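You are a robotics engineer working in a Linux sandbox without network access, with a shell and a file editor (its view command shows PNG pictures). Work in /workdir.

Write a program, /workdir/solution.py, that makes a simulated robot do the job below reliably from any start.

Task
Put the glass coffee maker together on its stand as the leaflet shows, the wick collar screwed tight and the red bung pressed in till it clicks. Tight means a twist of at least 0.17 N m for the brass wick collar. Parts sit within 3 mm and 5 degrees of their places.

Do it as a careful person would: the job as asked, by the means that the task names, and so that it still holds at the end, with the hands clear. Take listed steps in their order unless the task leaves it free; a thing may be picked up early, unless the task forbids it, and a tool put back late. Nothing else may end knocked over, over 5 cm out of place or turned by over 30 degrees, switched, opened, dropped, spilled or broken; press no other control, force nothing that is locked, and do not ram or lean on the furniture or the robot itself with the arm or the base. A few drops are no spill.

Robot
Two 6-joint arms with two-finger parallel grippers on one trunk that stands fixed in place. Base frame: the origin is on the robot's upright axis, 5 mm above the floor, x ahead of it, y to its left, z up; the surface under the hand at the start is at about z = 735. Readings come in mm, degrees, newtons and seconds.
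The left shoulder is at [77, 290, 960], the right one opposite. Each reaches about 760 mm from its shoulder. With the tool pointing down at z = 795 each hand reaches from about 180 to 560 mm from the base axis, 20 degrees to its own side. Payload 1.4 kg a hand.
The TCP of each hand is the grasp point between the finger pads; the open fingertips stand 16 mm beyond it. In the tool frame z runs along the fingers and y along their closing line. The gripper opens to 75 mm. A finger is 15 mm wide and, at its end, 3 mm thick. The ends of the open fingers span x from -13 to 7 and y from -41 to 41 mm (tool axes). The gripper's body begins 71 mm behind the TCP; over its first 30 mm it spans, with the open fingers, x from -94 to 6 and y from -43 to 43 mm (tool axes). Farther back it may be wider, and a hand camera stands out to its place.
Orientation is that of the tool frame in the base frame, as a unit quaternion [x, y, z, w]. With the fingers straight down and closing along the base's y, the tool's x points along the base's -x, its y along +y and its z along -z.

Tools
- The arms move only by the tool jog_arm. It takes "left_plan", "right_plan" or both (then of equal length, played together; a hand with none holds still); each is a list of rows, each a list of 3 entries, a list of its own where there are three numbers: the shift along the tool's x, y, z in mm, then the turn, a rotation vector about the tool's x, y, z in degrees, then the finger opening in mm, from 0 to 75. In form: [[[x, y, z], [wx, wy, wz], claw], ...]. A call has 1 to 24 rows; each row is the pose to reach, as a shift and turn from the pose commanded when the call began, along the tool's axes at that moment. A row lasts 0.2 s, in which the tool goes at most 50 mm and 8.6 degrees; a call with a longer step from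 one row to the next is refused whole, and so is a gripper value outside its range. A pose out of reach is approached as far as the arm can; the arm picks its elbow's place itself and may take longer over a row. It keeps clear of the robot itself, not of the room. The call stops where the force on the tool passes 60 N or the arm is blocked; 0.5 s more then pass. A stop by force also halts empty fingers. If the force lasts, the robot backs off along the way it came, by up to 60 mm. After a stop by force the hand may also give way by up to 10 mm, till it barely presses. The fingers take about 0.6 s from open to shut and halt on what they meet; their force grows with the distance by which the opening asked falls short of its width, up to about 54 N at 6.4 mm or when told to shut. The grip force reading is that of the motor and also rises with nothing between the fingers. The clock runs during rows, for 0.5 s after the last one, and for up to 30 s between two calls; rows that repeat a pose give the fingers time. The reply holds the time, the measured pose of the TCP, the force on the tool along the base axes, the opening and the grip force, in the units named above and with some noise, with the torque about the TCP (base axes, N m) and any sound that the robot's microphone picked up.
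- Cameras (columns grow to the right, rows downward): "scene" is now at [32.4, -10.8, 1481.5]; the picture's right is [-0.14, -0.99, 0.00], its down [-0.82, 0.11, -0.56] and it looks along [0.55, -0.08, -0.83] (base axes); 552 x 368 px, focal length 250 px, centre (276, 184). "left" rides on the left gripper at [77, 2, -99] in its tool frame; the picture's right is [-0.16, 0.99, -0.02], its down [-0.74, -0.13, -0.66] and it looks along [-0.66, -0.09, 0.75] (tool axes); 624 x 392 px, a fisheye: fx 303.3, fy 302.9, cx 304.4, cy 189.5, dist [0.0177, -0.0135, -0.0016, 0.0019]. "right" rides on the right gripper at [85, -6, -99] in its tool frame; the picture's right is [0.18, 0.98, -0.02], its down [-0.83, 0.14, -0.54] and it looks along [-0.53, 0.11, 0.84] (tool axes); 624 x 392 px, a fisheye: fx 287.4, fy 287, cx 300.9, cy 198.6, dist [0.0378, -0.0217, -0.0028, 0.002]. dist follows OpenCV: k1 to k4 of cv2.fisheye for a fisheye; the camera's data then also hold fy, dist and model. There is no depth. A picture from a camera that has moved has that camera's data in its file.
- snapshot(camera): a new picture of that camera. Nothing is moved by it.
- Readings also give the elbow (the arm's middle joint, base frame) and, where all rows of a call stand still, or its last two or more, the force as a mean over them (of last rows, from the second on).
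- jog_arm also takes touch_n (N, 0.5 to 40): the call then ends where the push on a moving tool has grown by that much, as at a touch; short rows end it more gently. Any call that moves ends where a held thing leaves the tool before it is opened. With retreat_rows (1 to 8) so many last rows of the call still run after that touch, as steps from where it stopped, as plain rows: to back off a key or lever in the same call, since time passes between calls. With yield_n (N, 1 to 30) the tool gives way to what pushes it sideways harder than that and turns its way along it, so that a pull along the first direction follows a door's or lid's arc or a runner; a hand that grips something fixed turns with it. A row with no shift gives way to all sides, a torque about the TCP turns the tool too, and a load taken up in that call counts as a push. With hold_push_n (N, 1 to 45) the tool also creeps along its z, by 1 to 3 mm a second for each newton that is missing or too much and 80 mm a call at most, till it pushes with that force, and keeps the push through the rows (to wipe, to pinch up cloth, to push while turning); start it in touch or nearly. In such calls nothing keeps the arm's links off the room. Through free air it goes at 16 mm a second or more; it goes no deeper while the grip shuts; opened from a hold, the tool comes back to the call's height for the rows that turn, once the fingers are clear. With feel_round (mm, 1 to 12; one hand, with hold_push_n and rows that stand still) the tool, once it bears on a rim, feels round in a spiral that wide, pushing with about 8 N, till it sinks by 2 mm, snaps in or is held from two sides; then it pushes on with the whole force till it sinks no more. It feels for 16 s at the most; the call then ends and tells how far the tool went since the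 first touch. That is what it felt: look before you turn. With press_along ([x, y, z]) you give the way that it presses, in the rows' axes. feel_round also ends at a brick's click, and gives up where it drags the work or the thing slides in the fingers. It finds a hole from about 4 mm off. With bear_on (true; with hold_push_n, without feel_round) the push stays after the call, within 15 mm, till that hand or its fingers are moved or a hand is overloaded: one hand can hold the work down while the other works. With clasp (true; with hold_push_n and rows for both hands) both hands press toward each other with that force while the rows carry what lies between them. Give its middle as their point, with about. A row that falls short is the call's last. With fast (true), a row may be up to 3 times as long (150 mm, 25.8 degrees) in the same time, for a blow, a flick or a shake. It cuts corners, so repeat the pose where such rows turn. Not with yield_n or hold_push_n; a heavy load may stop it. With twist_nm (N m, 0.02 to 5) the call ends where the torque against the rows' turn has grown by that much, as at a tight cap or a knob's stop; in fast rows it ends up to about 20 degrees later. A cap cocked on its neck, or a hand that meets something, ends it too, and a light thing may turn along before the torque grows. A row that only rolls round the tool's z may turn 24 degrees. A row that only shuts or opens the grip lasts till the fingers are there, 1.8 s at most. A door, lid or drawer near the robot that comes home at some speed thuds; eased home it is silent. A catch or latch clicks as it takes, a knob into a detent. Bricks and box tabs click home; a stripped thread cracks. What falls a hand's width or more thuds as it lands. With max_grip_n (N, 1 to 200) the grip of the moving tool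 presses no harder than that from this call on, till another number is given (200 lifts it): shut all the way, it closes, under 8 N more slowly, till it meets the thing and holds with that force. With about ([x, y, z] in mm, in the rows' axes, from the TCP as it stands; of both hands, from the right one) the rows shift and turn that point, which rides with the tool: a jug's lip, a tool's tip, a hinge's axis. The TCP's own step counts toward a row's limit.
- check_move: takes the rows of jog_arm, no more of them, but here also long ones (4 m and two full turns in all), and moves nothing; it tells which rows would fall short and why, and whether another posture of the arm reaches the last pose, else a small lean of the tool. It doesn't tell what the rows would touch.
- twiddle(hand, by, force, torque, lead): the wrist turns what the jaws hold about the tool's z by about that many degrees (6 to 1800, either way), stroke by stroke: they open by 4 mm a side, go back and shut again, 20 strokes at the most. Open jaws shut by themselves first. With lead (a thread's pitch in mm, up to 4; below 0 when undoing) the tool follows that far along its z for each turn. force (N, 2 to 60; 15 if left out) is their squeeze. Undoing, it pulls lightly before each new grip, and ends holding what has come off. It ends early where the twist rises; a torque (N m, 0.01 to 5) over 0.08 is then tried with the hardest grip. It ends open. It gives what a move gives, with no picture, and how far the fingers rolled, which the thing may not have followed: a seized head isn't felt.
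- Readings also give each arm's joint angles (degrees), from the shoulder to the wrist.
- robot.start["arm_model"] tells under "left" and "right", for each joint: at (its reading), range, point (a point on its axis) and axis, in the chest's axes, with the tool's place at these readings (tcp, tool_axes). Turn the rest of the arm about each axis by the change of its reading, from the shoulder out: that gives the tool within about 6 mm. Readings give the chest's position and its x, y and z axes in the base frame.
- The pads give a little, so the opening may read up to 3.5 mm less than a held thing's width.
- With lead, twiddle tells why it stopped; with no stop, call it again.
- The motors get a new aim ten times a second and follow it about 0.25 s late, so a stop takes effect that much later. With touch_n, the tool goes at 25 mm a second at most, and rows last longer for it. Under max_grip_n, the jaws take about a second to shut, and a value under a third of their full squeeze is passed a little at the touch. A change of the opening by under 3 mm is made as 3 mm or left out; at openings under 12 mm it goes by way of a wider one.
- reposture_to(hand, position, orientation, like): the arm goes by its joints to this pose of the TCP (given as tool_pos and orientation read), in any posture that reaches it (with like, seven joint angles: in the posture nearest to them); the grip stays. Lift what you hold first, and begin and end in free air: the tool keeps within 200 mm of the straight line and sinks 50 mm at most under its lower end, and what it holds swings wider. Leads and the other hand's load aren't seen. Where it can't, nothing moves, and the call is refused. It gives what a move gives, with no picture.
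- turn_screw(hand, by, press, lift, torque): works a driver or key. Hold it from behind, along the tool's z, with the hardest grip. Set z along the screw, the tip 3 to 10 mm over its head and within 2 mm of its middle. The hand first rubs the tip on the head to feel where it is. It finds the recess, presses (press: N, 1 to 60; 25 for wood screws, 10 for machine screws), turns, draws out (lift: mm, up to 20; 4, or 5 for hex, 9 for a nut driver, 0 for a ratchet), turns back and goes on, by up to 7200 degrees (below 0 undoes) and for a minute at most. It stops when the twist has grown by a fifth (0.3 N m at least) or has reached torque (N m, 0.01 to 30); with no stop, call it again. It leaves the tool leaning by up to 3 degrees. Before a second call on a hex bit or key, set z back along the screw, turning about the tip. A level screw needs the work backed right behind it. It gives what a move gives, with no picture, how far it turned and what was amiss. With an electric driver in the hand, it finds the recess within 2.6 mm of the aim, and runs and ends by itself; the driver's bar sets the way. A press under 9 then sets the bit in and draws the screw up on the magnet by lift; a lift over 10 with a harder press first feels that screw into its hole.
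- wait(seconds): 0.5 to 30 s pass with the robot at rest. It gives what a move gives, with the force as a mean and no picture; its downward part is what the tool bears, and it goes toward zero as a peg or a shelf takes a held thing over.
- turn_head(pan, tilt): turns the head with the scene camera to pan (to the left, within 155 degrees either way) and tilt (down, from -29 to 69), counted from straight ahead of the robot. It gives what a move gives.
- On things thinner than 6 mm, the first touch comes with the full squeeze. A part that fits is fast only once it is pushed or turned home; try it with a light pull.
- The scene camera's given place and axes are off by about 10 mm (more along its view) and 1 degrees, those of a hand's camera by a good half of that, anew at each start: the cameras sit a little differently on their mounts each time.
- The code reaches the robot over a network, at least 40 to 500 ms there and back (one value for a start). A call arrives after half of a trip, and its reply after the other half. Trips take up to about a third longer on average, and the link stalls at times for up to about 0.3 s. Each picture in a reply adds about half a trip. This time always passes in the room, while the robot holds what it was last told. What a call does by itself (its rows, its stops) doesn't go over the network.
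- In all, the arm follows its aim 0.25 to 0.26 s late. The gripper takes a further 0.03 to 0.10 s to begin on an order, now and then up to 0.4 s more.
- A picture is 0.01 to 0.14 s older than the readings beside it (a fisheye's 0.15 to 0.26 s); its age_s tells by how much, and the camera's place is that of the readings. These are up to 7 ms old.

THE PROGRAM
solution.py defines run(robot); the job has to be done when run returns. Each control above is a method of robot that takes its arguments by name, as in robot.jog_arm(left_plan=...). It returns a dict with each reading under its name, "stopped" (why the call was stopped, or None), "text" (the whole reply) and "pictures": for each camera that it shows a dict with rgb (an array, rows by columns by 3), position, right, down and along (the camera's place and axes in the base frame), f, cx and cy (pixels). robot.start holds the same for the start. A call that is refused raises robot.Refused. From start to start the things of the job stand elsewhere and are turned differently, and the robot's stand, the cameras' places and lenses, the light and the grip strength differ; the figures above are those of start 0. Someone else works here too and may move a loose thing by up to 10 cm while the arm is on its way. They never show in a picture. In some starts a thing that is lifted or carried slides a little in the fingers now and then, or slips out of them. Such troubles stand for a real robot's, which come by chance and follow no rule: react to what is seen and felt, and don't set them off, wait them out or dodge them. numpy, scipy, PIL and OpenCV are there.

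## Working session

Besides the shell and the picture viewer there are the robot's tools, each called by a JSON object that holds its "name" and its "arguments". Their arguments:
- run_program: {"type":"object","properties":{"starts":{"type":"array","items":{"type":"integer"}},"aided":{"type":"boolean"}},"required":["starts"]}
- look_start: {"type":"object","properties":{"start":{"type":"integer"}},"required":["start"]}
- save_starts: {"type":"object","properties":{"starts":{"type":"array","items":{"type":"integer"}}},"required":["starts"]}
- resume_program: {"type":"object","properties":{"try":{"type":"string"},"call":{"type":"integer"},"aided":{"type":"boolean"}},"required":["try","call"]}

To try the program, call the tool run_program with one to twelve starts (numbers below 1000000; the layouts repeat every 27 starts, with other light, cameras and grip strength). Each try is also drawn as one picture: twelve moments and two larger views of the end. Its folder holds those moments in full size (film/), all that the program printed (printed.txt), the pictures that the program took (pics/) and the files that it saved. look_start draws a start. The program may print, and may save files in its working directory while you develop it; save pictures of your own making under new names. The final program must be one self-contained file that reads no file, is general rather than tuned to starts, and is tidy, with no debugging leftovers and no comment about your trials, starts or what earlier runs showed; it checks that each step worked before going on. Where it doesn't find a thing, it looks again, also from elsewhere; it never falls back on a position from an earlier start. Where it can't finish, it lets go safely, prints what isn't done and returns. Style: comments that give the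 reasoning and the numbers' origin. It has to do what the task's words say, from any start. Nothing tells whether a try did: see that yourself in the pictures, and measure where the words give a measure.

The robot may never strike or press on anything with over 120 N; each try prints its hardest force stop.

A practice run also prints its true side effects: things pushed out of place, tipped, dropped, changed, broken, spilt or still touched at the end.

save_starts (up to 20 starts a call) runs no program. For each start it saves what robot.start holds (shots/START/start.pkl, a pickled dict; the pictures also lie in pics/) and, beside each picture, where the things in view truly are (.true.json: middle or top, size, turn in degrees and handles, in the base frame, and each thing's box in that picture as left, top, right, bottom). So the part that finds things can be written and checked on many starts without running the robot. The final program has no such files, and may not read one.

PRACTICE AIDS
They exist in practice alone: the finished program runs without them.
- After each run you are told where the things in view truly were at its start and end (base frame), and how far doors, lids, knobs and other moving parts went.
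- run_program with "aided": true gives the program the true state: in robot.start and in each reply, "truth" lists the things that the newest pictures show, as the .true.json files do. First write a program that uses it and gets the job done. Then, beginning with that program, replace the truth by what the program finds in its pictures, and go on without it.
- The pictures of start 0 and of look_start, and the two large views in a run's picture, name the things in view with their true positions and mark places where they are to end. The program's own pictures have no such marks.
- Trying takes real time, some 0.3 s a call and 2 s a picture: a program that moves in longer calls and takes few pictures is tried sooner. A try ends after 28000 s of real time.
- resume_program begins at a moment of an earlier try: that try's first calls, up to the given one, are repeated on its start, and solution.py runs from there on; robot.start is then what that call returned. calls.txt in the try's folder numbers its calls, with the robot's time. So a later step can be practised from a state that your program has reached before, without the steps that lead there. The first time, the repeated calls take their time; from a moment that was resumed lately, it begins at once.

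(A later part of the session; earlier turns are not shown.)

```bash
cd /workdir && cat src/40_shapes.py src/80_sight.py
```

```text
# ------------------------------------------------------------------- shapes

def circle(radius, height, spacing):
    """Points round a level circle, and their tangents."""
    a = np.linspace(0, 2 * np.pi, max(8, int(2 * np.pi * radius / spacing)), endpoint=False)
    return np.c_[radius * np.cos(a), radius * np.sin(a), np.full_like(a, height)], np.c_[-np.sin(a), np.cos(a), 0 * a]


class Lathe:
    """A part that is round about its z axis, with z = 0 at its foot.

    outline is the closed cross-section as (radius, height), anticlockwise. circles are the creases
    and colour changes that show in a picture, walls the stretches of outline whose silhouette does.
    """

    def __init__(self, outline, circles, walls):
        self.outline, self.circles, self.walls = np.array(outline, float), circles, walls
        self.radius, self.height = self.outline.max(0)
        section = np.zeros((int(4 * self.height) + 241, int(4 * self.radius) + 121), np.uint8)
        mirrored = np.where(self.outline[:, :1] == 0, self.outline - [30, 0], self.outline)
        cv2.fillPoly(section, [np.round(4 * (mirrored + [0, 30])).astype(np.int32)], 1)
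        self.field = (ndimage.distance_transform_edt(1 - section) - ndimage.distance_transform_edt(section)) / 4
        # Points 8 mm apart stand for the part when it is carried past things.
        rings = np.vstack([np.linspace(p, q, int(np.linalg.norm(q - p) / 8) + 1, endpoint=False)
                           for p, q in zip(self.outline[:-1], self.outline[1:])])
        self.surface = np.vstack([circle(r, z, 8)[0] for r, z in rings])

    def distance(self, points):
        """Signed distance to the surface, from a table in quarter millimetres that reaches 30 mm out."""
        row, column = 4 * (points[..., 2] + 30), 4 * np.hypot(points[..., 0], points[..., 1])
        i, j = np.clip(row, 0, self.field.shape[0] - 1), np.minimum(column, self.field.shape[1] - 1)
        return self.field[(i + 0.5).astype(int), (j + 0.5).astype(int)] + np.hypot(row - i, column - j) / 4

    def edges(self, eye, spacing):
        """Points on the lines that an eye at this place may see, and their tangents."""
        points, tangents = [np.zeros((0, 3))], [np.zeros((0, 3))]
        for r, z in self.circles:
            rim, along = circle(r, z, spacing)
            points.append(rim)
            tangents.append(along)
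        for r0, z0, r1, z1 in self.walls:
            # The silhouette of a cone is the line along which its normal is square to the sight line.
            cosine = (r0 + (r1 - r0) / (z1 - z0) * (eye[2] - z0)) / max(np.hypot(eye[0], eye[1]), 1e-6)
            if abs(cosine) < 0.97:
                n = max(1, int(np.hypot(r1 - r0, z1 - z0) / spacing))
                t = (np.arange(n)[:, None] + 0.5) / n
                for a in np.arctan2(eye[1], eye[0]) + np.arccos(cosine) * np.array([1, -1]):
                    foot = np.array([r0 * np.cos(a), r0 * np.sin(a), z0])
                    head = np.array([r1 * np.cos(a), r1 * np.sin(a), z1])
                    points.append(foot + t * (head - foot))
                    tangents.append(np.tile(unit(head - foot), (n, 1)))
        return np.vstack(points), np.vstack(tangents)


class Upper:
    """A shape of which only the edges above some height count."""

    def __init__(self, shape, level):
        self.shape, self.level, self.height, self.distance = shape, level, shape.height + level, shape.distance

    def edges(self, eye, spacing):
        points, tangents = self.shape.edges(eye, spacing)
        return points[points[:, 2] >= self.level], tangents[points[:, 2] >= self.level]


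def cylinder(radius, height):
    return Lathe([(0, 0), (radius, 0), (radius, height), (0, height)], [], [])


def arc(radius, centre, first, last, count=10):
    """Outline of a ball's belt between two heights."""
    a = np.linspace(np.arcsin((first - centre) / radius), np.arcsin((last - centre) / radius), count)
    return [(radius * np.cos(t), centre + radius * np.sin(t)) for t in a]


def stretches(outline):
    return [(*p, *q) for p, q in zip(outline[:-1], outline[1:])]


# ------------------------------------------------------------------ looking

# The left hand's poses (x, y, z, yaw, pitch; mirrored for the right) from which the table is first
# seen. They stay above everything, and vary every joint so that its offset shows.
SURVEY = [(300, 470, 1030, -35, 20), (250, 330, 1030, -5, 5), (400, 380, 1030, -35, 20), (380, 300, 1090, -30, 60),
          (330, 230, 1120, -10, 30), (500, 200, 1040, -25, 35), (520, 50, 1070, 10, 55), (400, 100, 1030, 15, 20),
          (330, 0, 1040, -65, 20), (270, 130, 1030, -20, 10), (260, 220, 1030, 25, 12)]
REST = (250, 450, 1020, -10, 25)                 # out of the other arm's way, off the table
LOADED_REST = (400, 400, 1040, 0)                # the same for a hand whose pitch is set by its load
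TABLE_HEIGHTS = np.arange(708, 765, 3)           # 735, give or take the robot's stand and the calibration
CLEAR_SIGHT = unit([-0.33, 0.0, 0.94])    # the middle of what a hand's camera sees past its fingertips (tool axes)
BENT_ELBOW = 48.0                         # a straighter arm's camera may be 15 mm from where it is reckoned
HAND_ROOM = 110.0                         # the gripper's body and its camera reach this far from the fingertips
GOOD_SHARE, ENOUGH_EDGES = 0.33, 25       # a part in place shows half of its edges or more, a bare table a tenth
SURE_SHARE = 0.45                         # the best of many wrong guesses comes to about 0.3


def is_good(fit):
    return fit.share >= GOOD_SHARE and fit.count >= ENOUGH_EDGES


def merit(fit):
    return fit.share * min(fit.count, 100)


def preferred(fits):
    """The first of some fits, unless a later one, which strays farther from what was expected, is clearly better."""
    return max(fits, key=lambda fit: (fit.share + 0.05 * (fit is fits[0])) * (fit.count >= ENOUGH_EDGES))


def hand_pose(hand, x, y, z, yaw, pitch):
    return pose([x, y * SIDE[hand], z], hand_axes(yaw * SIDE[hand], pitch))


def middle(name, T):
    return apply(T, [0, 0, SHAPES[name].height / 2])


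def nearest_views(views, point, count):
    seeing = [view for view in views if view.sees(point[None])[0]]
    return sorted(seeing, key=lambda view: np.linalg.norm(view.T[:3, 3] - point))[:count]


class Sight:
    """Finding the parts, and measuring them with the hands' cameras."""

    def __init__(self, rig):
        self.rig, self.world = rig, rig.world
        self.random = np.random.default_rng(0)    # so that a look that is repeated is from a little elsewhere
        self.toured = False

    def sighting(self, view, name, frame=BASE):
        held = [(SHAPES[part], view.hands[hand] @ grip) for hand, (part, grip) in view.loads.items() if part != name]
        through = ["funnel"] if name == "rod" else []    # the rod shows well through the glass
        return view, frame, self.world.obstacles([name] + through) + held

    def fit(self, name, start, spread, views):
        return fit_shape(SHAPES[name], start, spread, [self.sighting(view, name) for view in views], middle(name, BASE))

    def rest(self, hand):
        """Bring a hand out of the way; what it holds stays upright."""
        rig = self.rig
        place = (*LOADED_REST, np.clip(grip_pitch(rig.loads[hand][1]), 0, 90)) if hand in rig.loads else REST
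        target = hand_pose(hand, *place)
        if apart(rig.tool(hand), target)[0] > 30:
            rig.travel(hand, rig.solve(hand, target))

    def step_back(self):
        for hand in HANDS:
            self.rest(hand)

    def visit(self, hand, joints):
        """The view from a posture, in a list that is empty if the arm cannot get there."""
        if joints is None or self.rig.clearance(hand, joints) < 10:
            return []
        try:
            self.rig.travel(hand, joints)
        except Dropped:
            raise
        except Trouble:
            return []
        return [self.rig.look(hand)]

    # ---- the first look

    def tour(self):
        """Views from all the survey's poses, one arm after the other."""
        views, places = [], SURVEY + self.toured * self.random.normal(size=np.shape(SURVEY)) * [15, 15, 4, 6, 5]
        self.toured = True
        self.step_back()
        for hand in (hand for hand in HANDS if hand not in self.rig.loads):
            for place in places:
                views += self.visit(hand, self.rig.solve(hand, hand_pose(hand, *place), slack=0))
            self.rest(hand)
        return views

    def survey(self):
        rig = self.rig
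        for hand in HANDS:
            start = rig.tool(hand)[:3, 3]
            rig.move(hand, pose([*start[:2], max(start[2], 1020)], hand_axes(0, 20)), pace=25)
        views = self.tour()
        try:
            self.find_parts(views, self.calibrate(views))
        except Trouble:
            self.world.places = {}    # none of it can be trusted
            raise

    def calibrate(self, views):
        """Returns the points of the room that were seen."""
        models = self.rig.models
        mounts = {hand: fit_mount(models[hand], [view for view in views if view.name == hand]) for hand in HANDS}
        for hand in HANDS:
            models[hand].error[CAMERA] = mounts[hand][0]
        for view in views:
            view.place()
            view.mask_gripper()
        points, sightings = adjust_bundle(models, views, mounts)
        if min(sightings.values()) < 150 or min(mount[2] for mount in mounts.values()) < 0.6:
            raise Trouble("the cameras could not be calibrated")
        return points

    def find_parts(self, views, points):
        world, maps = self.world, EdgeMaps(views, *TABLE_AREA)
        # A part also answers to another's circles, but less well than that one does itself.
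        found, names = {}, [name for name in MARKS if name != "lamp"]
        peaks = [(*peak, name) for name in names for peak in maps.peaks(name, TABLE_HEIGHTS, 4)]
        for score, place, name in sorted(peaks, key=lambda peak: -peak[0]):
            vacant = all(np.linalg.norm(place - other) > 40 for other in found.values())
            if score > 0.25 and name not in found and vacant:
                found[name] = place
        if not {"stand", "funnel"} <= set(found):
            raise Trouble("cannot find the stand and the rack")
        found["funnel"][2] += RACK_FOOT["funnel"]
        world.places = {name: pose(place) for name, place in found.items()}

        def best_of(name, starts, spread):
            fits = [self.fit(name, T, spread, nearest_views(views, middle(name, T), 5)) for T in starts]
            world.places[name] = max(fits, key=merit).T

        def refine(rise):
            for name, T in list(world.places.items()):
                spread = [2, 2, rise, 0, 0, 2 * (name == "stand")]
                fit = self.fit(name, T, spread, nearest_views(views, middle(name, T), 10))
                world.places[name] = fit.T
                if not is_good(fit):
                    del world.places[name]
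                    if name in ("stand", *RACK_POSTS):
                        raise Trouble(f"cannot find the {name}")

        best_of("stand", [spun(world.places["stand"], yaw) for yaw in range(0, 360, 15)], [1, 1, 1.5, 0, 0, 6])
        round_funnel = [pose(found["funnel"] + RACK_SPAN * heading(yaw)) for yaw in range(0, 360, 10)]
        best_of("rod", round_funnel, [6, 6, 2, 0, 0, 0])
        refine(3)
        points = apply(self.level(), points)
        for view in views:
            view.place()
        refine(0.3)
        self.map_room(views, points)
        for name in sorted(set(names) - set(world.places)):    # it may lie on another face
            fit = self.find_fallen(name, views)
            if not is_good(fit):
                raise Trouble(f"cannot find the {name}")
            world.places[name] = fit.T
        world.loose = set(names) - set(RACK_POSTS)

    def map_room(self, views, points):
        """Note the rack, the table's free top and what else stands there."""
        world = self.world
        feet = {post: np.r_[world.places[name][:2, 3], world.table] for name, post in RACK_POSTS.items()}
        world.places.update({post: pose(foot) for post, foot in feet.items()})
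        world.fixtures = [(RACK_BOARD, pose(sum(feet.values()) / 2))]
        # What lies between the parts is sure to be the table, and tells its colour.
        among = Delaunay([T[:2, 3] for T in world.places.values()]).find_simplex(PLOTS[..., :2]) >= 0
        covered = cover(views, world.table, among, world.obstacles()) > 0.4
        world.top = ~ndimage.binary_dilation(ndimage.binary_opening(covered, np.ones((3, 3))), iterations=2)
        # What else stands on the table shows as features in company; a lone one is a false match.
        points = points[(points[:, 2] > world.table + 60) & (np.abs(points[:, :2]).max(1) < 950)]
        points = points[[min(world.clearance(point), *(self.rig.arm_gap(hand, point, 40) for hand in HANDS)) > 25
                         for point in points[:, None]]]
        points = points[cKDTree(points).query(points, 4)[0][:, 3] < 50]
        world.clutter = cKDTree(points) if len(points) else None

    def level(self):
        """The features leave a common tilt of both arms open; the parts' feet, on a level table, settle it."""
        world = self.world
        feet = np.array([T[:3, 3] - RACK_FOOT.get(name, 0) * UP for name, T in world.places.items()])
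        centre = feet.mean(0)
        slope = np.linalg.lstsq(feet[:, :2] - centre[:2], feet[:, 2] - centre[2], rcond=None)[0]
        R = turn(np.degrees([-slope[1], slope[0], 0]))
        change = pose(centre - R @ centre, R)
        for model in self.rig.models.values():
            footing = change @ model.footing()
            shift = apply(footing, model.points[0]) - model.points[0]
            model.error[FOOTING] = np.r_[shift, turn_of(footing[:3, :3])[:2]]
        world.table = centre[2]
        for name, T in world.places.items():
            world.places[name] = pose([*T[:2, 3], world.table + RACK_FOOT.get(name, 0)], T[:3, :3])
        return change

    # ---- keeping track

    def viewpoints(self, hand, points, count, pitches, distances, through):
        """Postures in which the hand's camera sees the points, and from sides that together tell their depth."""
        rig, model, centre = self.rig, self.rig.models[hand], points[0]
        other, radial, found = OTHER[hand], bearing(centre - model.base), []
        for yaw, pitch in list(product(range(-75, 76, 15), pitches)) + self.random.uniform(-1, 1, 2) * [7, 4]:
            R = hand_axes(radial + yaw, pitch)
            for distance in distances:
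                eye = centre - distance * R @ CLEAR_SIGHT
                joints = rig.solve(hand, pose(eye - R @ model.camera()[:3, 3], R), slack=5)
                if (joints is None or joints[2] < BENT_ELBOW
                        or rig.clearance(hand, joints, OPEN, wary=True) < MARGIN + 8):
                    continue
                lines = np.linspace(points, np.broadcast_to(eye, np.shape(points)), 30)[3:].reshape(-1, 3)
                if (rig.arm_gap(other, lines[len(lines) // 4:], 0.0) > 8
                        and self.world.clearance(lines, 0.0, ("table", *through)) > 8):
                    across = np.eye(3) - np.outer(R @ CLEAR_SIGHT, R @ CLEAR_SIGHT)
                    found.append((joints, (across + 0.02 * np.eye(3)) / distance ** 2))
                    break

        def blur(chosen):
            return np.trace(np.linalg.inv(sum(found[n][1] for n in chosen)))

        chosen = list(min(combinations(range(len(found)), min(count, len(found), 2)), key=blur)) if found else []
        while len(chosen) < min(count, len(found)):
            chosen.append(min(set(range(len(found))) - set(chosen), key=lambda n: blur(chosen + [n])))
        return [found[n][0] for n in chosen]

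    def watch(self, hand, points, count=2, pitches=(25, 40, 55, 68), distances=(190, 225, 265, 320), through=()):
        """Views of some points by a hand, aimed at the first of them if the hand is empty."""
        if hand in self.rig.loads:
            return [self.rig.look(hand)]
        if self.rig.opening[hand] != OPEN:
            self.rig.grip(hand, OPEN)
        views = []
        for stretch in (1.0, 1.0, 1.5):    # a posture that the robot refuses is not chosen again
            postures = self.viewpoints(hand, points, count, pitches, stretch * np.array(distances), through)
            postures.sort(key=lambda joints: np.abs(joints - self.rig.motors[hand])[:3].sum())
            views += [view for joints in postures for view in self.visit(hand, joints)]
            if len(views) >= 2:
                break
        return views

    def refit(self, name, views):
        """Fit a part near where it is believed to be."""
        T = self.world.places[name]
        tilt = 3.0 if lean(T) > 5 else 0.0 if name in self.world.loose or name == "stand" else 1.0
        spread = [max(1.5, tilt), tilt, tilt, 1.0 * (name == "stand")]
        return preferred([self.fit(name, T, [aside, aside, *spread], views) for aside in (2.5, 6)])

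    def confirm(self, name, views):
        """Whether the views show the part about where it is believed to be; if so its place is refined."""
        fit = self.refit(name, views)
        if is_good(fit):
            self.world.places[name] = fit.T
        return is_good(fit)

    def watcher(self, point):
        """The empty hand that is nearest to a point."""
        return min(HANDS, key=lambda hand: (hand in self.rig.loads, np.linalg.norm(point - self.rig.models[hand].base)))

    def check(self, name, hand=None):
        """Make sure of a part's place in new views. False if it had moved."""
        was = self.world.places[name]
        hand = hand or self.watcher(was[:3, 3])
        views = self.watch(hand, [middle(name, was)], through=(name, "funnel", "globe", "tube"))
        if not self.confirm(name, views):
            askew = self.fit(name, was, [6, 6, 4, 8, 8, 0], views)
            if was[2, 3] > self.world.table + 8 and is_good(askew) and askew.share > SURE_SHARE:
                self.world.places[name] = askew.T
            else:
                self.search(name)
        return apart(was, self.world.places[name])[0] < 10

    def review(self, hand, point, but=None):
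        """Before a hand goes down to a point, check what may have been moved into its way. False if anything had."""
        rig, world, posture = self.rig, self.world, self.rig.motors[hand]
        near = [name for name in sorted(world.loose - {but}) if point[2] - 60 < world.table + SHAPES[name].height
                and np.linalg.norm((world.places[name][:3, 3] - point)[:2]) < STRAY + SHAPES[name].radius + HAND_ROOM]
        views = [rig.look(hand), rig.look(OTHER[hand])] if near else []
        for name in near:
            # What is out of both cameras' sight is worth a look of its own only if it is tall enough to be upset.
            fit = self.refit(name, views)
            doubtful = not is_good(fit) and (fit.count >= ENOUGH_EDGES or SHAPES[name].height > 60)
            if doubtful and not self.check(name, OTHER[hand]):
                return False
        self.rest(OTHER[hand])
        if np.abs(rig.motors[hand] - posture).max() > 2:
            rig.travel(hand, posture)
        return True

    def refresh(self):
        """Step back and check everything that someone may have moved."""
        self.step_back()
        views = [self.rig.look(hand) for hand in HANDS]
        for name in sorted(self.world.loose | {"stand"} & set(self.world.places)):
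            if not is_good(self.refit(name, views)):
                self.check(name)
                self.step_back()

    def search(self, name):
        """Look for a part that is no longer where it was: round that place first, then everywhere."""
        world, shape, was = self.world, SHAPES[name], self.world.places[name]
        last = np.r_[was[:2, 3], world.table]
        # Until it is found, all the room where it may be is kept clear of.
        world.fixtures.append((cylinder(STRAY + shape.radius, shape.height), pose(last)))
        try:
            for hand in HANDS:
                self.rise(hand, world.table + shape.height + 60)
            self.rest(OTHER[self.watcher(last)])
            views = self.watch(self.watcher(last), [last + 140 * UP], 4, (5, 15, 25), (200, 260), tuple(world.places))
        finally:
            world.fixtures.pop()
        world.loose |= {name} - {"stand"}
        for area in ((last[:2] - 170, last[:2] + 170), TABLE_AREA):
            views += self.tour() if area is TABLE_AREA else []
            fit = self.pick_out(name, views, area)
            if fit.share < 0.6 and RESTS[name]:    # a part on its head has many of its edges where an upright one would
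                fit = max(fit, self.find_fallen(name, views), key=merit)
            if is_good(fit) and fit.share > SURE_SHARE:
                break
        world.places[name] = was
        if not is_good(fit):
            raise Trouble(f"cannot find the {name} again")
        carried = {part for part in world.places
                   if name == "stand" and part not in world.loose and not world.in_rack(part)}
        for part in carried | {name}:
            world.places[part] = fit.T @ inverse(was) @ world.places[part]

    def pick_out(self, name, views, area):
        """The best fit of a part that stands somewhere in an area of the table."""
        world, fits = self.world, [Fit(BASE, 0.0, 0)]
        yaws = bearing(world.places[name][:3, 0]) + (np.arange(-45, 46, 15) if name == "stand" else np.zeros(1))
        for score, place in EdgeMaps(views, *area).peaks(name, [world.table], 5) if views and name in MARKS else ():
            others = [other for other in world.loose - {name} if apart(world.places[other], pose(place))[0] < 25]
            if score > 0.2 and not others:
                near = nearest_views(views, middle(name, pose(place)), 6)
                spread = [2, 2, 1.5, 0, 0, 6 * (name == "stand")]
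                fits += [self.fit(name, spun(pose(place), yaw), spread, near) for yaw in yaws]
        return max(fits, key=merit)

    def find_fallen(self, name, views):
        """The best fit of a part, in any way that it can lie, where something unknown covers the table."""
        world, fits = self.world, [Fit(BASE, 0.0, 0)]
        gaps = ndimage.label(~world.top)[0]
        area = world.top | (np.bincount(gaps.ravel())[gaps] < (100 / PLOT) ** 2)    # so small a gap may be the part
        covered = area & (cover(views, world.table, world.top, world.obstacles([name])) > 0.6)
        patches, count = ndimage.label(ndimage.binary_opening(covered, np.ones((2, 2))))
        for patch in sorted((PLOTS[patches == n + 1] for n in range(count)), key=len)[:-4:-1]:
            spot = patch.mean(0) + world.table * UP
            if len(patch) > 12 and max(fits, key=merit).share < SURE_SHARE:
                world.places[name] = resting(name, spot, RESTS[name][0])
                near = self.watch(self.watcher(spot), [spot + 15 * UP], 3, (10, 25, 40, 55), through=(name,))
                near += nearest_views(views, spot, 4 - len(near))
                for tilt in RESTS[name]:
                    # The spread, in the part's own axes, is wide only along the table.
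                    level, lies = 2 + 7 * np.abs(heading(tilt)), 0 < tilt < 180
                    spread = [level[0], 9, level[1], 7 * lies, 2 * lies, 0]
                    fits += [self.fit(name, resting(name, spot, tilt, yaw), spread, near)
                             for yaw in range(0, 360, 20 if lies else 360)]
                world.places[name] = max(fits, key=merit).T
                fits.append(self.refit(name, near))
        return max(fits, key=merit)

    def rise(self, hand, height):
        """Lift a hand that is lower than this, drawing it in as far as its reach asks."""
        rig, T = self.rig, self.rig.tool(hand)
        back = unit((rig.models[hand].base - T[:3, 3]) * [1, 1, 0])
        targets = [shifted(T, (height - T[2, 3]) * UP + behind * back) for behind in (0, 30, 60, 100)]
        target = next((target for target in targets if rig.solve(hand, target, rig.motors[hand]) is not None), None)
        if T[2, 3] < height and target is not None:
            rig.move(hand, target, pace=15)

    def measure_grip(self, hand):
        """Measure the held part in the hand's own picture: it can slide along the pads and swivel between them."""
        (name, grip), view, pads = self.rig.loads[hand], self.rig.look(hand), np.array([0.0, 0.0, 5.0])

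        def fit(start, spread=(4, 0.4, 4, 0.5, 7, 0)):
            sighting = self.sighting(view, name, view.hands[hand])
            return fit_shape(SHAPES[name], start, spread, [sighting], apply(inverse(start), pads))

        best = preferred([fit(grip, (1, 0.4, 1, 0.4, 1, 0)), fit(grip)])
        if best.share < SURE_SHARE + 0.05:    # it may have slid as far as its top
            slid = [shifted(grip, -slide * view.hands[hand][2, :3])
                    for slide in np.arange(0, SHAPES[name].height - apply(inverse(grip), pads)[2] + 8, 8)]
            starts = [moved(T, [0, 0, 0, 0, swivel, 0], apply(inverse(T), pads))
                      for T in slid for swivel in (-14, 0, 14)]
            best = preferred([best, *(other for other in map(fit, starts) if other.share > SURE_SHARE)])
        if is_good(best):
            self.rig.loads[hand] = name, best.T

    def relate(self, name, start, spread, seat, views, pivot):
        """Fit a part in views that also show the mouth of its seat, which they are first lined up on.

        What is wrong with a camera's pose moves both parts alike in its picture, and drops out.
        """
        mouth, place, anchored = Upper(SHAPES[seat.host], seat.mouth), self.world.places[seat.host], []
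        for view in views:
            sighting, ray = [self.sighting(view, seat.host)], unit(apply(place, mouth.height / 2 * UP) - view.T[:3, 3])
            # The wide search counts only across the view, since one picture says little of depth.
            shift = (fit_shape(mouth, place, [6, 6, 6, 0, 0, 0], sighting).T - place)[:3, 3]
            starts = place, shifted(place, shift - shift @ ray * ray)
            anchor = preferred([fit_shape(mouth, T, [3, 3, 3, 0, 0, 0], sighting) for T in starts])
            if is_good(anchor):
                anchored.append((anchor.share * anchor.count, self.sighting(view, name, anchor.T @ inverse(place))))
        sightings = [sighting for _, sighting in sorted(anchored, key=lambda entry: entry[0])]
        fit = fit_shape(SHAPES[name], start, spread, sightings, pivot)
        if fit.share < SURE_SHARE:    # the view that shows least of the mouth may be lined up wrongly
            fit = preferred([fit, fit_shape(SHAPES[name], start, spread, sightings[1:], pivot)])
        return fit
```

```bash
cd /workdir && cat src/85_handle.py; cat dev/kv.py dev/sv.py dev/vw.py
```

```text
# ----------------------------------------------------------------- handling

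# How each part is held: the height above its foot and the depth along the tool's z at which the
# pads meet it, its width there, the opening for the approach, the squeeze (N; glass and rubber get little),
# the lift that frees it, and the hand's pitches, best first. Steep hands don't reach high or far;
# flat ones, beyond 50 degrees, have their camera on the table when they take a low part.
Hold = namedtuple("Hold", "height depth width opening squeeze lift pitches")
HOLDS = {
    "collar": Hold(11.0, 8, 30.0, 52, 200, 35, (0, 15, 30, 42)),
    "burner": Hold(14.0, 8, 52.0, 75, 30, 35, (25, 12, 38, 0, 46)),
    "lamp": Hold(40.0, 8, 30.0, 46, 200, 35, (50, 56, 40, 25, 0)),
    "globe": Hold(107.0, 2, 42.4, 68, 30, 35, (50, 40, 58, 66, 74)),
    "bung": Hold(23.5, 8, 43.0, 66, 9, 35, (36, 44, 26, 50, 15)),
    "funnel": Hold(146.0, 4, 72.0, 75, 25, 118, (70, 78, 86, 62)),    # low, to miss the wider rim
    "rod": Hold(91.0, 8, 13.2, 30, 25, 48, (44, 50, 56, 62, 68)),
    "lid": Hold(27.0, 8, 22.0, 46, 25, 35, (44, 50, 36, 25)),
}
# Where each part goes: onto which other, the height of its foot in that one's frame when home,
# how much higher it is when its tip is level with the mouth, and the height above which the other's
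# edges belong to that mouth; all of these follow from the shapes. Then the push (N) that beds it
# down, and by how many degrees it leans on arrival, because a flatter hand reaches higher.
Seat = namedtuple("Seat", "host height entry mouth push lean")
SEATS = {
    "collar": Seat("burner", 35.0, 3.0, 20.0, 4, 0),
    "lamp": Seat("stand", Stand.PLATE_TOP, 0.0, 12.0, 0, 0),
    "globe": Seat("stand", 75.5, 8.5, 12.0, 2, 0),
    "bung": Seat("globe", 110.5, 14.5, 92.0, 7, 0),
    "funnel": Seat("bung", -73.3, 100.0, 14.0, 3, 0),
    "rod": Seat("funnel", 86.5, 105.5, 140.0, 0, 22),
    "lid": Seat("funnel", 185.4, 6.6, 140.0, 0, 8),
}
RACK_SEATS = {name: Seat(post, RACK_FOOT[name], SHAPES[post].height - RACK_FOOT[name], SHAPES[post].height / 2, 0, 0)
              for name, post in RACK_POSTS.items()}
HOVER = 20.0    # how far above the mouth a part arrives
Plan = namedtuple("Plan", "score hand pitch")


def hosts(name):
    """The parts that bear this one when it is home, from the top down."""
    return (SEATS[name].host, *hosts(SEATS[name].host)) if name in SEATS else ()


def neighbours(name, seat):
    """The parts that this one comes near in a seat."""
    return (seat.host, *hosts(seat.host)) + ("rod",) * (name == "lid")


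def hold_for(name, pitch):
    """The lamp's collar can only be had from above; from other sides it is taken by its body."""
    return HOLDS["burner" if name == "lamp" and not -12 < pitch < 66 else name]


def nominal_grip(name, pitch):
    """The part's pose in the tool frame when it is taken as intended."""
    hold, R = hold_for(name, pitch), hand_axes(0, pitch)
    # Fingers that come from below reach up past that spot, so theirs lies lower.
    return inverse(pose((hold.height - 9 * max(R[2, 2], 0)) * UP - hold.depth * R[:, 2], R))


@lru_cache(maxsize=None)
def can_hold(name, pitch):
    """Whether the fingers, at this pitch, meet no wider part of the thing first."""
    fingers = gripper_points(round(hold_for(name, pitch).width))
    return SHAPES[name].distance(apply(inverse(nominal_grip(name, pitch)), fingers)).min() > -1.5


def backed(T, distance):
    return shifted(T, -distance * T[:3, 2])


class Berth(namedtuple("Berth", "position rise lean touching hands pitches tilt heading",
                       defaults=(0, 0, (), HANDS, None, 0, None))):
    """A place for a part's foot; how high above it the part must be able to come, and its lean there;
    the things that it and the fingers may come near; and the hands and pitches that will do. A part
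    that lies has a tilt, and a heading toward which its top points unless that is left to the hand."""

    def tool(self, grip, yaw, height=0.0):
        """The tool's pose, at that yaw, that has the held part so high above the place."""
        side = np.copysign(1, grip_pitch(grip))    # a tilted part is always held from its upper side
        yaw = yaw if self.heading is None else self.heading + 180 * (side < 0)
        tilt = side * self.tilt - self.lean * max(height, 0) / max(self.rise, 1)
        R = turn([0, 0, yaw]) @ turn([0, tilt, 0]) @ turn([0, 0, -hand_yaw(inverse(grip))])
        return pose(self.position + height * UP, R) @ inverse(grip)

    def offsets(self):
        """The hand's yaws that are worth trying, from the arm's own direction. A part is laid down
        across that direction, since only sideways does the wrist lean far enough both ways to right it."""
        if self.heading is not None:
            return [0]
        return [90, -90] if TOPPLING < self.tilt < 180 else sorted(range(-90, 91, 15), key=abs)


def flat_berth(position, **options):
    """For leaving a part on something flat: it comes in along the fingers, to just above it."""
    return Berth(position + 6 * UP, **options)


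class Handler:
    """Taking parts, putting them down and fitting them together."""

    def __init__(self, rig, sight):
        self.rig, self.sight, self.world = rig, sight, rig.world
        self.missed = []    # the tool's poses in which the part in question could not be had

    # ---- planning

    def stance(self, hand, name, grip, berth, later=False):
        """Score and yaw of the best heading for a hand to have a part at a berth, or (-inf, None).

        For later, it doesn't count what the hand holds and where the other arm is now.
        """
        rig, opening, best = self.rig, hold_for(name, grip_pitch(grip)).opening, (-np.inf, None)
        radial = bearing(berth.position - rig.models[hand].base)
        touching = ("table", name, *berth.touching, *HANDS * later)
        for offset in berth.offsets():
            T = berth.tool(grip, radial + offset)
            postures = [rig.solve(hand, T)]
            for other in (berth.tool(grip, radial + offset, berth.rise), backed(T, 60)):
                postures.append(None if postures[-1] is None else rig.solve(hand, other, postures[0]))
            if postures[-1] is None:
                continue
            room = min(rig.clearance(hand, joints, opening, touching, bare=later) for joints in postures)
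            score = min(room, 20) + min(*map(rig.models[hand].slack, postures), 14) - abs(offset) / 15
            score -= 12 * sum(apart(T, missed)[0] < 8 and apart(T, missed)[1] < 3 for missed in self.missed)
            if room > 3 and score > best[0]:
                best = (score, radial + offset)
            if best[0] > 33 - abs(offset) / 15:
                break
        return best

    def has_seat(self, name):
        """Whether this is a part that is let down into another, and that one stands ready."""
        return name not in ("burner", "lamp") and SEATS[name].host in self.world.places

    def on_host(self, name, T):
        return self.has_seat(name) and np.linalg.norm(T[:3, 3] - self.home(name)) < 30

    def source(self, name, T=None):
        """The berth from which a part is taken. If it leans a little, the spot where the pads meet it counts."""
        T, hold = self.world.places[name] if T is None else T, HOLDS[name]
        touching = neighbours(name, SEATS[name]) if self.on_host(name, T) else ()
        if TOPPLING < lean(T) < 165:
            return Berth(T[:3, 3], 35, touching=touching, tilt=lean(T), heading=bearing(T[:3, 2]))
        foot = apply(T, hold.height * UP) - np.copysign(hold.height, T[2, 2]) * UP
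        return Berth(foot, hold.lift, touching=touching, tilt=180 * (T[2, 2] < 0))

    def plan(self, name, source, goal):
        """The best hand and pitch with which to carry a part from one berth to another, or None."""
        plans = [Plan(-np.inf, "", 0)]
        for hand, (rank, pitch) in product(goal.hands, enumerate(goal.pitches or HOLDS[name].pitches)):
            if can_hold(name, pitch) and all(plan.score < 34 - 1.5 * rank for plan in plans):
                grip = nominal_grip(name, pitch)
                score = self.stance(hand, name, grip, source, later=True)[0]
                score = min(score, self.stance(hand, name, grip, goal, later=True)[0]) if score > -np.inf else score
                plans.append(Plan(score - 1.5 * rank, hand, pitch))
        return max(plans) if max(plans).score > -np.inf else None

    def free_spots(self, name, around):
        """Places on the table with room for a part, the nearest to a point first."""
        world, radius = self.world, SHAPES[name].radius
        inland = PLOT * ndimage.distance_transform_edt(world.top) > radius + 15
        spots = PLOTS[::5, ::5][inland[::5, ::5]] + world.table * UP
        spots = spots[(np.abs(spots - [420, 0, 0])[:, :2] <= [120, 340]).all(1)]    # where a steep hand reaches
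        room = np.array([world.clearance(spot[None] + 10 * UP, ignore=("table", name)) for spot in spots]) - radius
        cost = np.linalg.norm((spots - around)[:, :2], axis=1) - 3 * np.minimum(room, 55)
        return [spots[n] for n in np.argsort(cost) if room[n] > 22]

    def free_berths(self, name, around):
        """Berths on the table for a part, from upright to upside down."""
        spots = self.free_spots(name, np.array([380, np.clip(around[1], -250, 250), 0]))[:48:4]
        for tilt in sorted({*RESTS[name], max(RESTS[name][0], TOPPLING - 8)}):
            yield from (flat_berth(np.r_[spot[:2], resting(name, spot, tilt)[2, 3]], tilt=tilt) for spot in spots)

    def stopover(self, name, goal, reaches):
        """A free berth that passes a test and from which some hand can take the part on to the goal."""
        for spot in self.free_spots(name, goal.position * [0.85, 0.7, 1])[::3] if name not in RACK_FOOT else ():
            if reaches(flat_berth(spot)) and self.plan(name, self.source(name, pose(spot)), goal):
                return flat_berth(spot)
        raise Trouble(f"no hand can bring the {name} to its place")

    # ---- taking and leaving

    def holder(self, name):
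        return next((hand for hand, load in self.rig.loads.items() if load[0] == name), None)

    def close_on(self, hand, name, grip, yaw, backs=(25, 0)):
        """Bring the open fingers round a part and shut them. False if it is not there."""
        rig, hold = self.rig, hold_for(name, grip_pitch(grip))
        # Each look is from nearer and leaves less way to go by dead reckoning.
        for back in backs:
            if not self.sight.confirm(name, [rig.look(hand)]):
                return False
            tolerance = min(1.2 + back / 10, (hold.opening - hold.width) / 3.5)
            rig.settle(hand, backed(self.source(name).tool(grip, yaw), back), tolerance)
        rig.span[hand] = rig.grip(hand, 0, max_grip_n=hold.squeeze)
        give = 12 if name == "bung" else 4.5    # the pads give by up to 3.5 mm, rubber more
        if not -give < rig.span[hand] - hold.width < 2:
            return False
        grip = inverse(rig.tool(hand)) @ self.world.places.pop(name)
        grip = spun(grip, hand_yaw(inverse(grip)))               # its y along the closing line
        grip[1, 3] -= apply(grip, hold.height * UP)[1]           # the pads have centred it
        rig.loads[hand] = name, grip
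        self.world.loose.discard(name)
        return True

    def pick(self, name, plan):
        """Take a part and lift it, unless it or a neighbour turns out to be elsewhere."""
        rig, hold, hand = self.rig, hold_for(name, plan.pitch), plan.hand
        self.sight.rest(OTHER[hand])
        grip, source = nominal_grip(name, plan.pitch), self.source(name)
        yaw = self.stance(hand, name, grip, source)[1]
        if yaw is None:
            return
        self.missed.append(source.tool(grip, yaw))
        rig.travel(hand, rig.solve(hand, backed(source.tool(grip, yaw), 60), rig.solve(hand, source.tool(grip, yaw))))
        rig.grip(hand, hold.opening)
        if not self.sight.review(hand, source.tool(grip, yaw)[:3, 3], but=name):
            return
        if not self.close_on(hand, name, grip, yaw):
            rig.grip(hand, hold.opening)
            rig.move(hand, backed(source.tool(grip, yaw), 60), pace=8)
            self.sight.check(name, hand)
            return
        self.missed.clear()
        rig.lift(hand, shifted(rig.tool(hand), source.rise * UP))
        self.sight.measure_grip(hand)

    def release(self, hand):
        """Let go and back out along the fingers."""
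        rig, name = self.rig, self.rig.loads[hand][0]
        rig.relax(hand)
        self.world.places[name] = rig.held(hand)
        del rig.loads[hand]
        rig.grip(hand, np.clip(rig.span[hand] + 16, HOLDS[name].opening, OPEN))
        rig.move(hand, backed(rig.tool(hand), 60), pace=8)

    def bring(self, hand, berth):
        """Carry the held part to where it comes in to a berth; returns the hand's yaw there.

        Before a seat it stops short for a look, since a part that has slid down would strike the seat.
        """
        rig = self.rig
        self.sight.rest(OTHER[hand])
        for short in (60, 0) if berth.rise else (0,):
            name, grip = rig.loads[hand]
            yaw = self.stance(hand, name, grip, berth)[1]
            if yaw is None:
                raise Trouble(f"no room to put the {name} down")
            target = backed(berth.tool(grip, yaw, berth.rise), short if berth.rise else 55)
            joints = rig.solve(hand, target, rig.solve(hand, berth.tool(grip, yaw)))
            if not short or joints is not None and rig.clearance(hand, joints) > 12:
                rig.travel(hand, joints)
                self.sight.measure_grip(hand)
        return yaw

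    def set_down(self, hand, berth, yaw):
        rig, (name, grip) = self.rig, self.rig.loads[hand]
        rig.settle(hand, berth.tool(grip, yaw))
        # The arm is soft: an aim 2.5 mm too low presses with less than a newton.
        rig.move(hand, berth.tool(grip, yaw, -8.5), pace=2.5, free=False)
        self.release(hand)
        if berth.tilt < TOPPLING:
            foot = self.world.table if berth.tilt else berth.position[2] - 6
            self.world.places[name] = pose([*self.world.places[name][:2, 3], foot])

    def put(self, hand, berth):
        """Leave the held part on the table, unless something has been moved near the berth."""
        name = self.rig.loads[hand][0]
        yaw = self.bring(hand, berth)
        if self.sight.review(hand, berth.position):
            self.set_down(hand, berth, yaw)
            self.world.loose.add(name)
            if berth.tilt or not self.sight.confirm(name, [self.rig.look(hand)]):
                self.sight.check(name, hand)

    def put_back(self, hand):
        """Return the held part to the rack."""
        name = self.rig.loads[hand][0]
        self.insert(hand, RACK_SEATS[name])
        self.release(hand)
        self.world.places[name] = pose(self.home(name, RACK_SEATS[name]))

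    def turn_over(self, name):
        """Stand a fallen part up, or else lay it down so that the next go can."""
        source = self.source(name)
        for berth in self.free_berths(name, source.position):
            elsewhere = np.linalg.norm(berth.position - source.position) > 50
            if (-10 if elsewhere else 10) < source.tilt - berth.tilt < 115:
                # At best the hand leans as far one way to take it as the other way to leave it.
                pitches = [side * ((source.tilt + berth.tilt) / 2 + more)
                           for more in sorted(range(-48, 49, 8), key=abs) for side in (1, -1)]
                plan = self.plan(name, source, berth._replace(pitches=pitches))
                if plan:
                    self.pick(name, plan)
                    return self.put(plan.hand, berth) if self.holder(name) else None
        raise Trouble(f"no hand can stand the {name} up again")

    def fetch(self, name, goal):
        """Get a part into a hand that can take it to the goal, by way of a stopover if none can at once."""
        for _ in range(10):
            hand = self.holder(name)
            if hand:
                self.sight.rest(OTHER[hand])
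                grip = self.rig.loads[hand][1]

                def reaches(berth):
                    return self.stance(hand, name, grip, berth)[1] is not None

                suits = not goal.pitches or np.abs(np.subtract(goal.pitches, grip_pitch(grip))).min() < 7
                # A part that has slid so far that the lift did not free it needs a new grip.
                stuck = name in RACK_SEATS and self.has_entered(hand, RACK_SEATS[name])
                if hand in goal.hands and suits and not stuck and reaches(goal):
                    return hand
                if name in RACK_SEATS:
                    self.put_back(hand)
                else:
                    self.put(hand, self.stopover(name, goal, reaches))
                continue
            self.sight.step_back()
            source = self.source(name)
            plan = self.plan(name, source, goal)
            if plan:
                self.pick(name, plan)
            elif source.tilt:
                self.turn_over(name)
            else:
                stopover = self.stopover(name, goal, lambda berth: self.plan(name, source, berth))
                self.pick(name, self.plan(name, source, stopover))
        raise Trouble(f"cannot get hold of the {name}")

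    # ---- fitting

    def home(self, name, seat=None):
        """Where the part's foot is in a seat: its own, if none is given."""
        seat = seat or SEATS[name]
        return apply(self.world.places[seat.host], seat.mouth * UP) + (seat.height - seat.mouth) * UP

    def seat_berth(self, name, seat=None, **options):
        seat = seat or SEATS[name]
        return Berth(self.home(name, seat), seat.entry + HOVER, seat.lean, neighbours(name, seat), **options)

    def has_entered(self, hand, seat):
        """Whether the held part's stem is down in the seat."""
        tip = self.rig.held(hand)[:3, 3] - self.home(self.rig.loads[hand][0], seat)
        return seat.entry > 20 and np.hypot(*tip[:2]) < 12 and tip[2] < seat.entry - 4

    def gauge(self, hand, seat, views, spread):
        """Fit the held part against its seat, in the other hand's views and a new one of its own."""
        rig, name = self.rig, self.rig.loads[hand][0]
        sway = 1.0 if SHAPES[name].height > 50 else 0.5
        return self.sight.relate(name, rig.held(hand), [spread, spread, spread / 2, sway, sway, 0], seat,
                                 views + [rig.look(hand)], HOLDS[name].height / 2 * UP)

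    def line_up(self, hand, seat, yaw):
        """Hold the part just over the mouth."""
        rig, name = self.rig, self.rig.loads[hand][0]
        berth, spread = self.seat_berth(name, seat), 3.0
        mouth = berth.position + seat.entry * UP
        views = self.sight.watch(OTHER[hand], [mouth, mouth + 25 * UP], through=berth.touching)
        for attempt in range(4):
            fit = self.gauge(hand, seat, views, spread)
            if not is_good(fit):
                raise Trouble(f"cannot see the {name} over the {seat.host}")
            grip = inverse(rig.tool(hand)) @ fit.T
            rig.loads[hand] = name, grip
            if attempt and np.linalg.norm((fit.T[:3, 3] - berth.position)[:2]) < 1.3:
                return
            rig.settle(hand, berth.tool(grip, yaw, seat.entry + 5), 0.8, grip[:3, 3])
            views, spread = [rig.look(OTHER[hand])], 1.0

    def enter(self, hand, seat, yaw):
        """Get the held part's tip into the mouth. What lands on the rim instead holds the soft arm up."""
        rig, name = self.rig, self.rig.loads[hand][0]
        berth, inside = self.seat_berth(name, seat), max(seat.entry - 7, -1)
        rig.settle(hand, berth.tool(rig.loads[hand][1], yaw, seat.entry + 10), 2.5)
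        for attempt in range(4):
            self.line_up(hand, seat, yaw)
            rig.ease(hand, berth.tool(rig.loads[hand][1], yaw, inside), rows=10)
            is_in = (rig.held(hand)[:3, 3] - berth.position)[2] < inside + 4
            # The lid has 3 mm of play, and what the parts under it are off comes on top of that.
            if is_in and name == "lid":
                fit = self.gauge(hand, seat, [rig.look(OTHER[hand])], 1.5)
                is_in = np.linalg.norm((fit.T[:3, 3] - berth.position)[:2]) < 1.1 + 0.3 * attempt
            if is_in:
                return
            rig.move(hand, shifted(rig.tool(hand), 8 * UP), pace=3)
        raise Trouble(f"the {name} does not find the way into the {seat.host}")

    def insert(self, hand, seat):
        """Bring the held part to a seat and lower it in."""
        rig, berth = self.rig, self.seat_berth(self.rig.loads[hand][0], seat)
        if self.has_entered(hand, seat):
            return self.lower(hand, seat, hand_yaw(rig.tool(hand)))
        yaw = self.bring(hand, berth)
        if not self.sight.review(hand, berth.position):
            raise Trouble("something was moved")
        load = rig.loads[hand]
        try:
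            self.enter(hand, seat, yaw)
            self.sight.rest(OTHER[hand])
            self.lower(hand, seat, yaw)
        except Trouble:
            # Lining up books the arm's own error at this posture to the grip, where it must not stay.
            if hand in rig.loads:
                rig.loads[hand] = load
            raise

    def lower(self, hand, seat, yaw):
        """Let the part that has entered a seat down all the way."""
        rig, (name, grip) = self.rig, self.rig.loads[hand]
        berth, fingers = self.seat_berth(name, seat), gripper_points(round(HOLDS[name].opening))
        # The fingers that hold the rod come down on the funnel's rim before the rod is quite home.
        lowest = next((height for height in range(0, 30) if name != "rod" or
                       self.world.clearance(apply(berth.tool(grip, yaw, height), fingers)) > 2.5), 30)
        for height in sorted({max(seat.entry - depth, lowest) for depth in (20, 55, 110)}, reverse=True):
            rig.move(hand, berth.tool(grip, yaw, height), pace=3.5, free=False)
            if height == 0 and seat.push:
                self.bear(hand, berth.tool(grip, yaw), seat.push, apply(grip, HOLDS[name].height * UP))
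            if (rig.held(hand)[:3, 3] - berth.position)[2] > height + 6:
                rig.lift(hand, berth.tool(grip, yaw, berth.rise))
                raise Trouble(f"the {name} sticks in the {seat.host}")

    def bear(self, hand, T, push, point):
        """Push down for a moment."""
        for force in (*np.linspace(0, push, int(push / 4) + 2)[1:], 0):
            self.rig.follow(hand, [T], 8, -force * UP, point)

    def is_home(self, name, hand):
        """Whether a part that has been let go sits well within the 3 mm and 5 degrees that are allowed."""
        seat, home = SEATS[name], pose(self.home(name))
        mouth, pivot = home[:3, 3] + max(seat.entry, 10) * UP, max(seat.entry, 10) * UP
        self.world.places[name], views = home, [self.rig.look(hand)]
        for watcher in (OTHER[hand], hand, None):
            fit = self.sight.relate(name, home, [2, 2, 2.5, 2, 2, 0], seat, views, pivot)
            miss = middle(name, fit.T) - middle(name, home)
            miss[2] = max(miss[2], 0)    # it cannot be too deep
            if is_good(fit) and np.linalg.norm(miss) < 2.6 and lean(fit.T) < 4:
                return True
            if watcher:
                views += self.sight.watch(watcher, [mouth], through=(name, *hosts(name)))
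        self.world.places[name] = fit.T
        return False
exec(open('/workdir/dev/vw.py').read())
def pic(p): return p if p['rgb'].ndim==3 else dict(p,rgb=cv2.imdecode(p['rgb'],1)[...,::-1])
def keep(run):
    first,E,K,L=pickle.load(open(f'runs/{run}/keep.pkl','rb'));M={h:ArmModel(first,h) for h in HANDS}
    for h in HANDS: M[h].error[:]=E[h]
    V={k[1]:View(k[2],pic(k[3]),M,k[4],k[5],k[6]) for k in K if k[0]=='view'}
    return M,V,[k for k in K if k[0]=='fit'],L
def keep2(run,nos):
    first,E,K,L=pickle.load(open(f'runs/{run}/keep.pkl','rb'));M={h:ArmModel(first,h) for h in HANDS}
    for h in HANDS: M[h].error[:]=E[h]
    V={k[1]:View(k[2],pic(k[3]),M,k[4],k[5],k[6]) for k in K if k[0]=='view' and k[1] in nos}
    return M,V,[k for k in K if k[0]=='fit'],L
def showfits(run,sel=None,out='v/a.png',cols=4,size=380,half=None,dots=True):
    M,V,F,L=keep(run);ims=[]
    for i,f in enumerate(F):
        if sel is not None and i not in sel and i-len(F) not in sel: continue
        _,n,level,start,spread,pivot,T,S=f;sh=SHAPES[n.strip('^')];sh2=Upper(sh,level) if level else sh
        if level: sh2.radius=sh.radius
        for no,fr,o in S:
            if no in V: ims.append(lab(overlay(V[no],[(sh2,fr@T)],half,[(SHAPES[a],b) for a,b in o],size,dots),f'{i} {n} v{no}'))
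    grid(ims,cols,out)
def rig_of(path):
    d=pickle.load(open(path,'rb'));w=World();r=Rig(type('R0',(),dict(start=d['start'])),w);r.reply=d['reply']
    for h in HANDS: r.models[h].error[:]=d['err'][h]
    for k,v in d['rig'].items(): setattr(r,k,v)
    w.table,w.places,w.loose=d['table'],d['places'],d['loose'];w.fixtures=[(cylinder(a,b),T) for a,b,T in d['fixtures']];w.clutter=None if d['clutter'] is None else cKDTree(d['clutter'])
    if 'tube' not in w.places and w.fixtures: w.places['tube'],w.places['socket']=w.fixtures[0][1],w.fixtures[1][1];w.fixtures=[(RACK_BOARD,w.fixtures[3][1])]
    w.top=d.get('top');S=Sight(r);return r,S,Handler(r,S)
if __name__=='__main__' and len(sys.argv)>1: showfits(sys.argv[1],[int(a) for a in sys.argv[2:]] or None)
# python3 dev/sv.py RUN view view ... : all fits in which these views take part
exec(open('dev/kv.py').read().split("if __name")[0])
nos=[int(a) for a in sys.argv[2:]];M,V,F,L=keep2(sys.argv[1],nos);ims=[]
for no in nos:
    last={f[1]:f for f in F if any(s[0]==no for s in f[7])}
    for n,f in last.items():
        _,n,level,start,spread,pivot,T,S=f;sh=SHAPES[n.strip('^')];sh2=Upper(sh,level) if level else sh
        if level: sh2.radius=sh.radius
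        for k,fr,o in S:
            if k==no: ims.append(lab(overlay(V[no],[(sh2,fr@T)],1.6*sh.radius*300/np.linalg.norm(apply(fr@T,[0,0,sh.height])-V[no].T[:3,3]) if level and n!='^stand' else None,[(SHAPES[a],b) for a,b in o],320),f'{n} v{no}'))
grid(ims,4)
exec(open('/workdir/dev/lib.py').read())
def tpose(t): return pose(t['centre'][:2]+[t['foot_top_z'][0]],turn([0,0,t['yaw']+90]))@pose([12.1,0,0]) if 'stand' in t['name'] else pose(t['centre'][:2]+[t['foot_top_z'][0]])
def loads(run):
    st,L,truth=pickle.load(open(f'{run}/survey.pkl','rb'));M={h:ArmModel(st,h) for h in HANDS}
    return st,M,[View(l['name'],l['picture'],M,l['joints'],l['widths']) for l in L],truth
def grid(ims,cols,out='v/a.png'):
    H=max(i.shape[0] for i in ims);W=max(i.shape[1] for i in ims);rows=-(-len(ims)//cols)
    g=np.zeros((rows*H,cols*W,3),np.uint8)
    for k,i in enumerate(ims): g[k//cols*H:k//cols*H+i.shape[0],k%cols*W:k%cols*W+i.shape[1]]=i
    cv2.imwrite(out,g[...,::-1])
def lab(im,t):
    im=np.ascontiguousarray(im);cv2.putText(im,str(t),(4,14),0,0.5,(255,255,0),1);return im
def bright(im,g=0.7): return (255*(im/255.)**g).astype(np.uint8)
def overlay(v,items,half=None,others=(),size=400,dots=True):
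    shape,T=items[0];c=v.pixels(apply(T,[0,0,shape.height/2]))
    if half is None: half=1.25*max(shape.radius*1.2,shape.height/2)*300/np.linalg.norm(T[:3,3]-v.T[:3,3])
    sc=size/2/half
    A=np.array([[-sc,0,size/2+sc*c[0]],[0,-sc,size/2+sc*c[1]]]) if v.name!='scene' else np.array([[sc,0,size/2-sc*c[0]],[0,sc,size/2-sc*c[1]]])
    im=bright(cv2.warpAffine(v.rgb,A,(size,size),flags=cv2.INTER_CUBIC)).copy()
    for k,(shape,T) in enumerate(items if dots else []):
        P,_=visible_edges(v,shape,T,list(others)+[it for j,it in enumerate(items) if j!=k])
        for p in v.pixels(apply(T,P))@A[:,:2].T+A[:,2]: cv2.circle(im,tuple(np.round(p*16).astype(int)),14,(0,255,0) if k==0 else (0,255,255),-1,cv2.LINE_AA,4)
    return im
I4=np.eye(4)
def calibrated(s):
    run=glob.glob(f'runs/01[45]_start{s}')[0];st,M,V,truth=loads(run);E,X=pickle.load(open(f'{run}/cal.pkl','rb'))
    for h in HANDS: M[h].error[:]=E[h]
    for v in V: v.place();v.mask_gripper()
    return st,M,V,truth,X
def offline(s):
    run=glob.glob(f'runs/01[45]_start{s}')[0];st,L,truth=pickle.load(open(f'{run}/survey.pkl','rb'))
    r=Rig(type('R0',(),dict(start=st)),World());V=[View(l['name'],l['picture'],r.models,l['joints'],l['widths']) for l in L]
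    return r,Sight(r),V,truth
def align(A,B):
    a,b=A.mean(0),B.mean(0);c=((A-a)[:,0]+1j*(A-a)[:,1]).conj()@((B-b)[:,0]+1j*(B-b)[:,1]);R=turn([0,0,np.degrees(np.angle(c))]);return pose(b-R@a,R)
```

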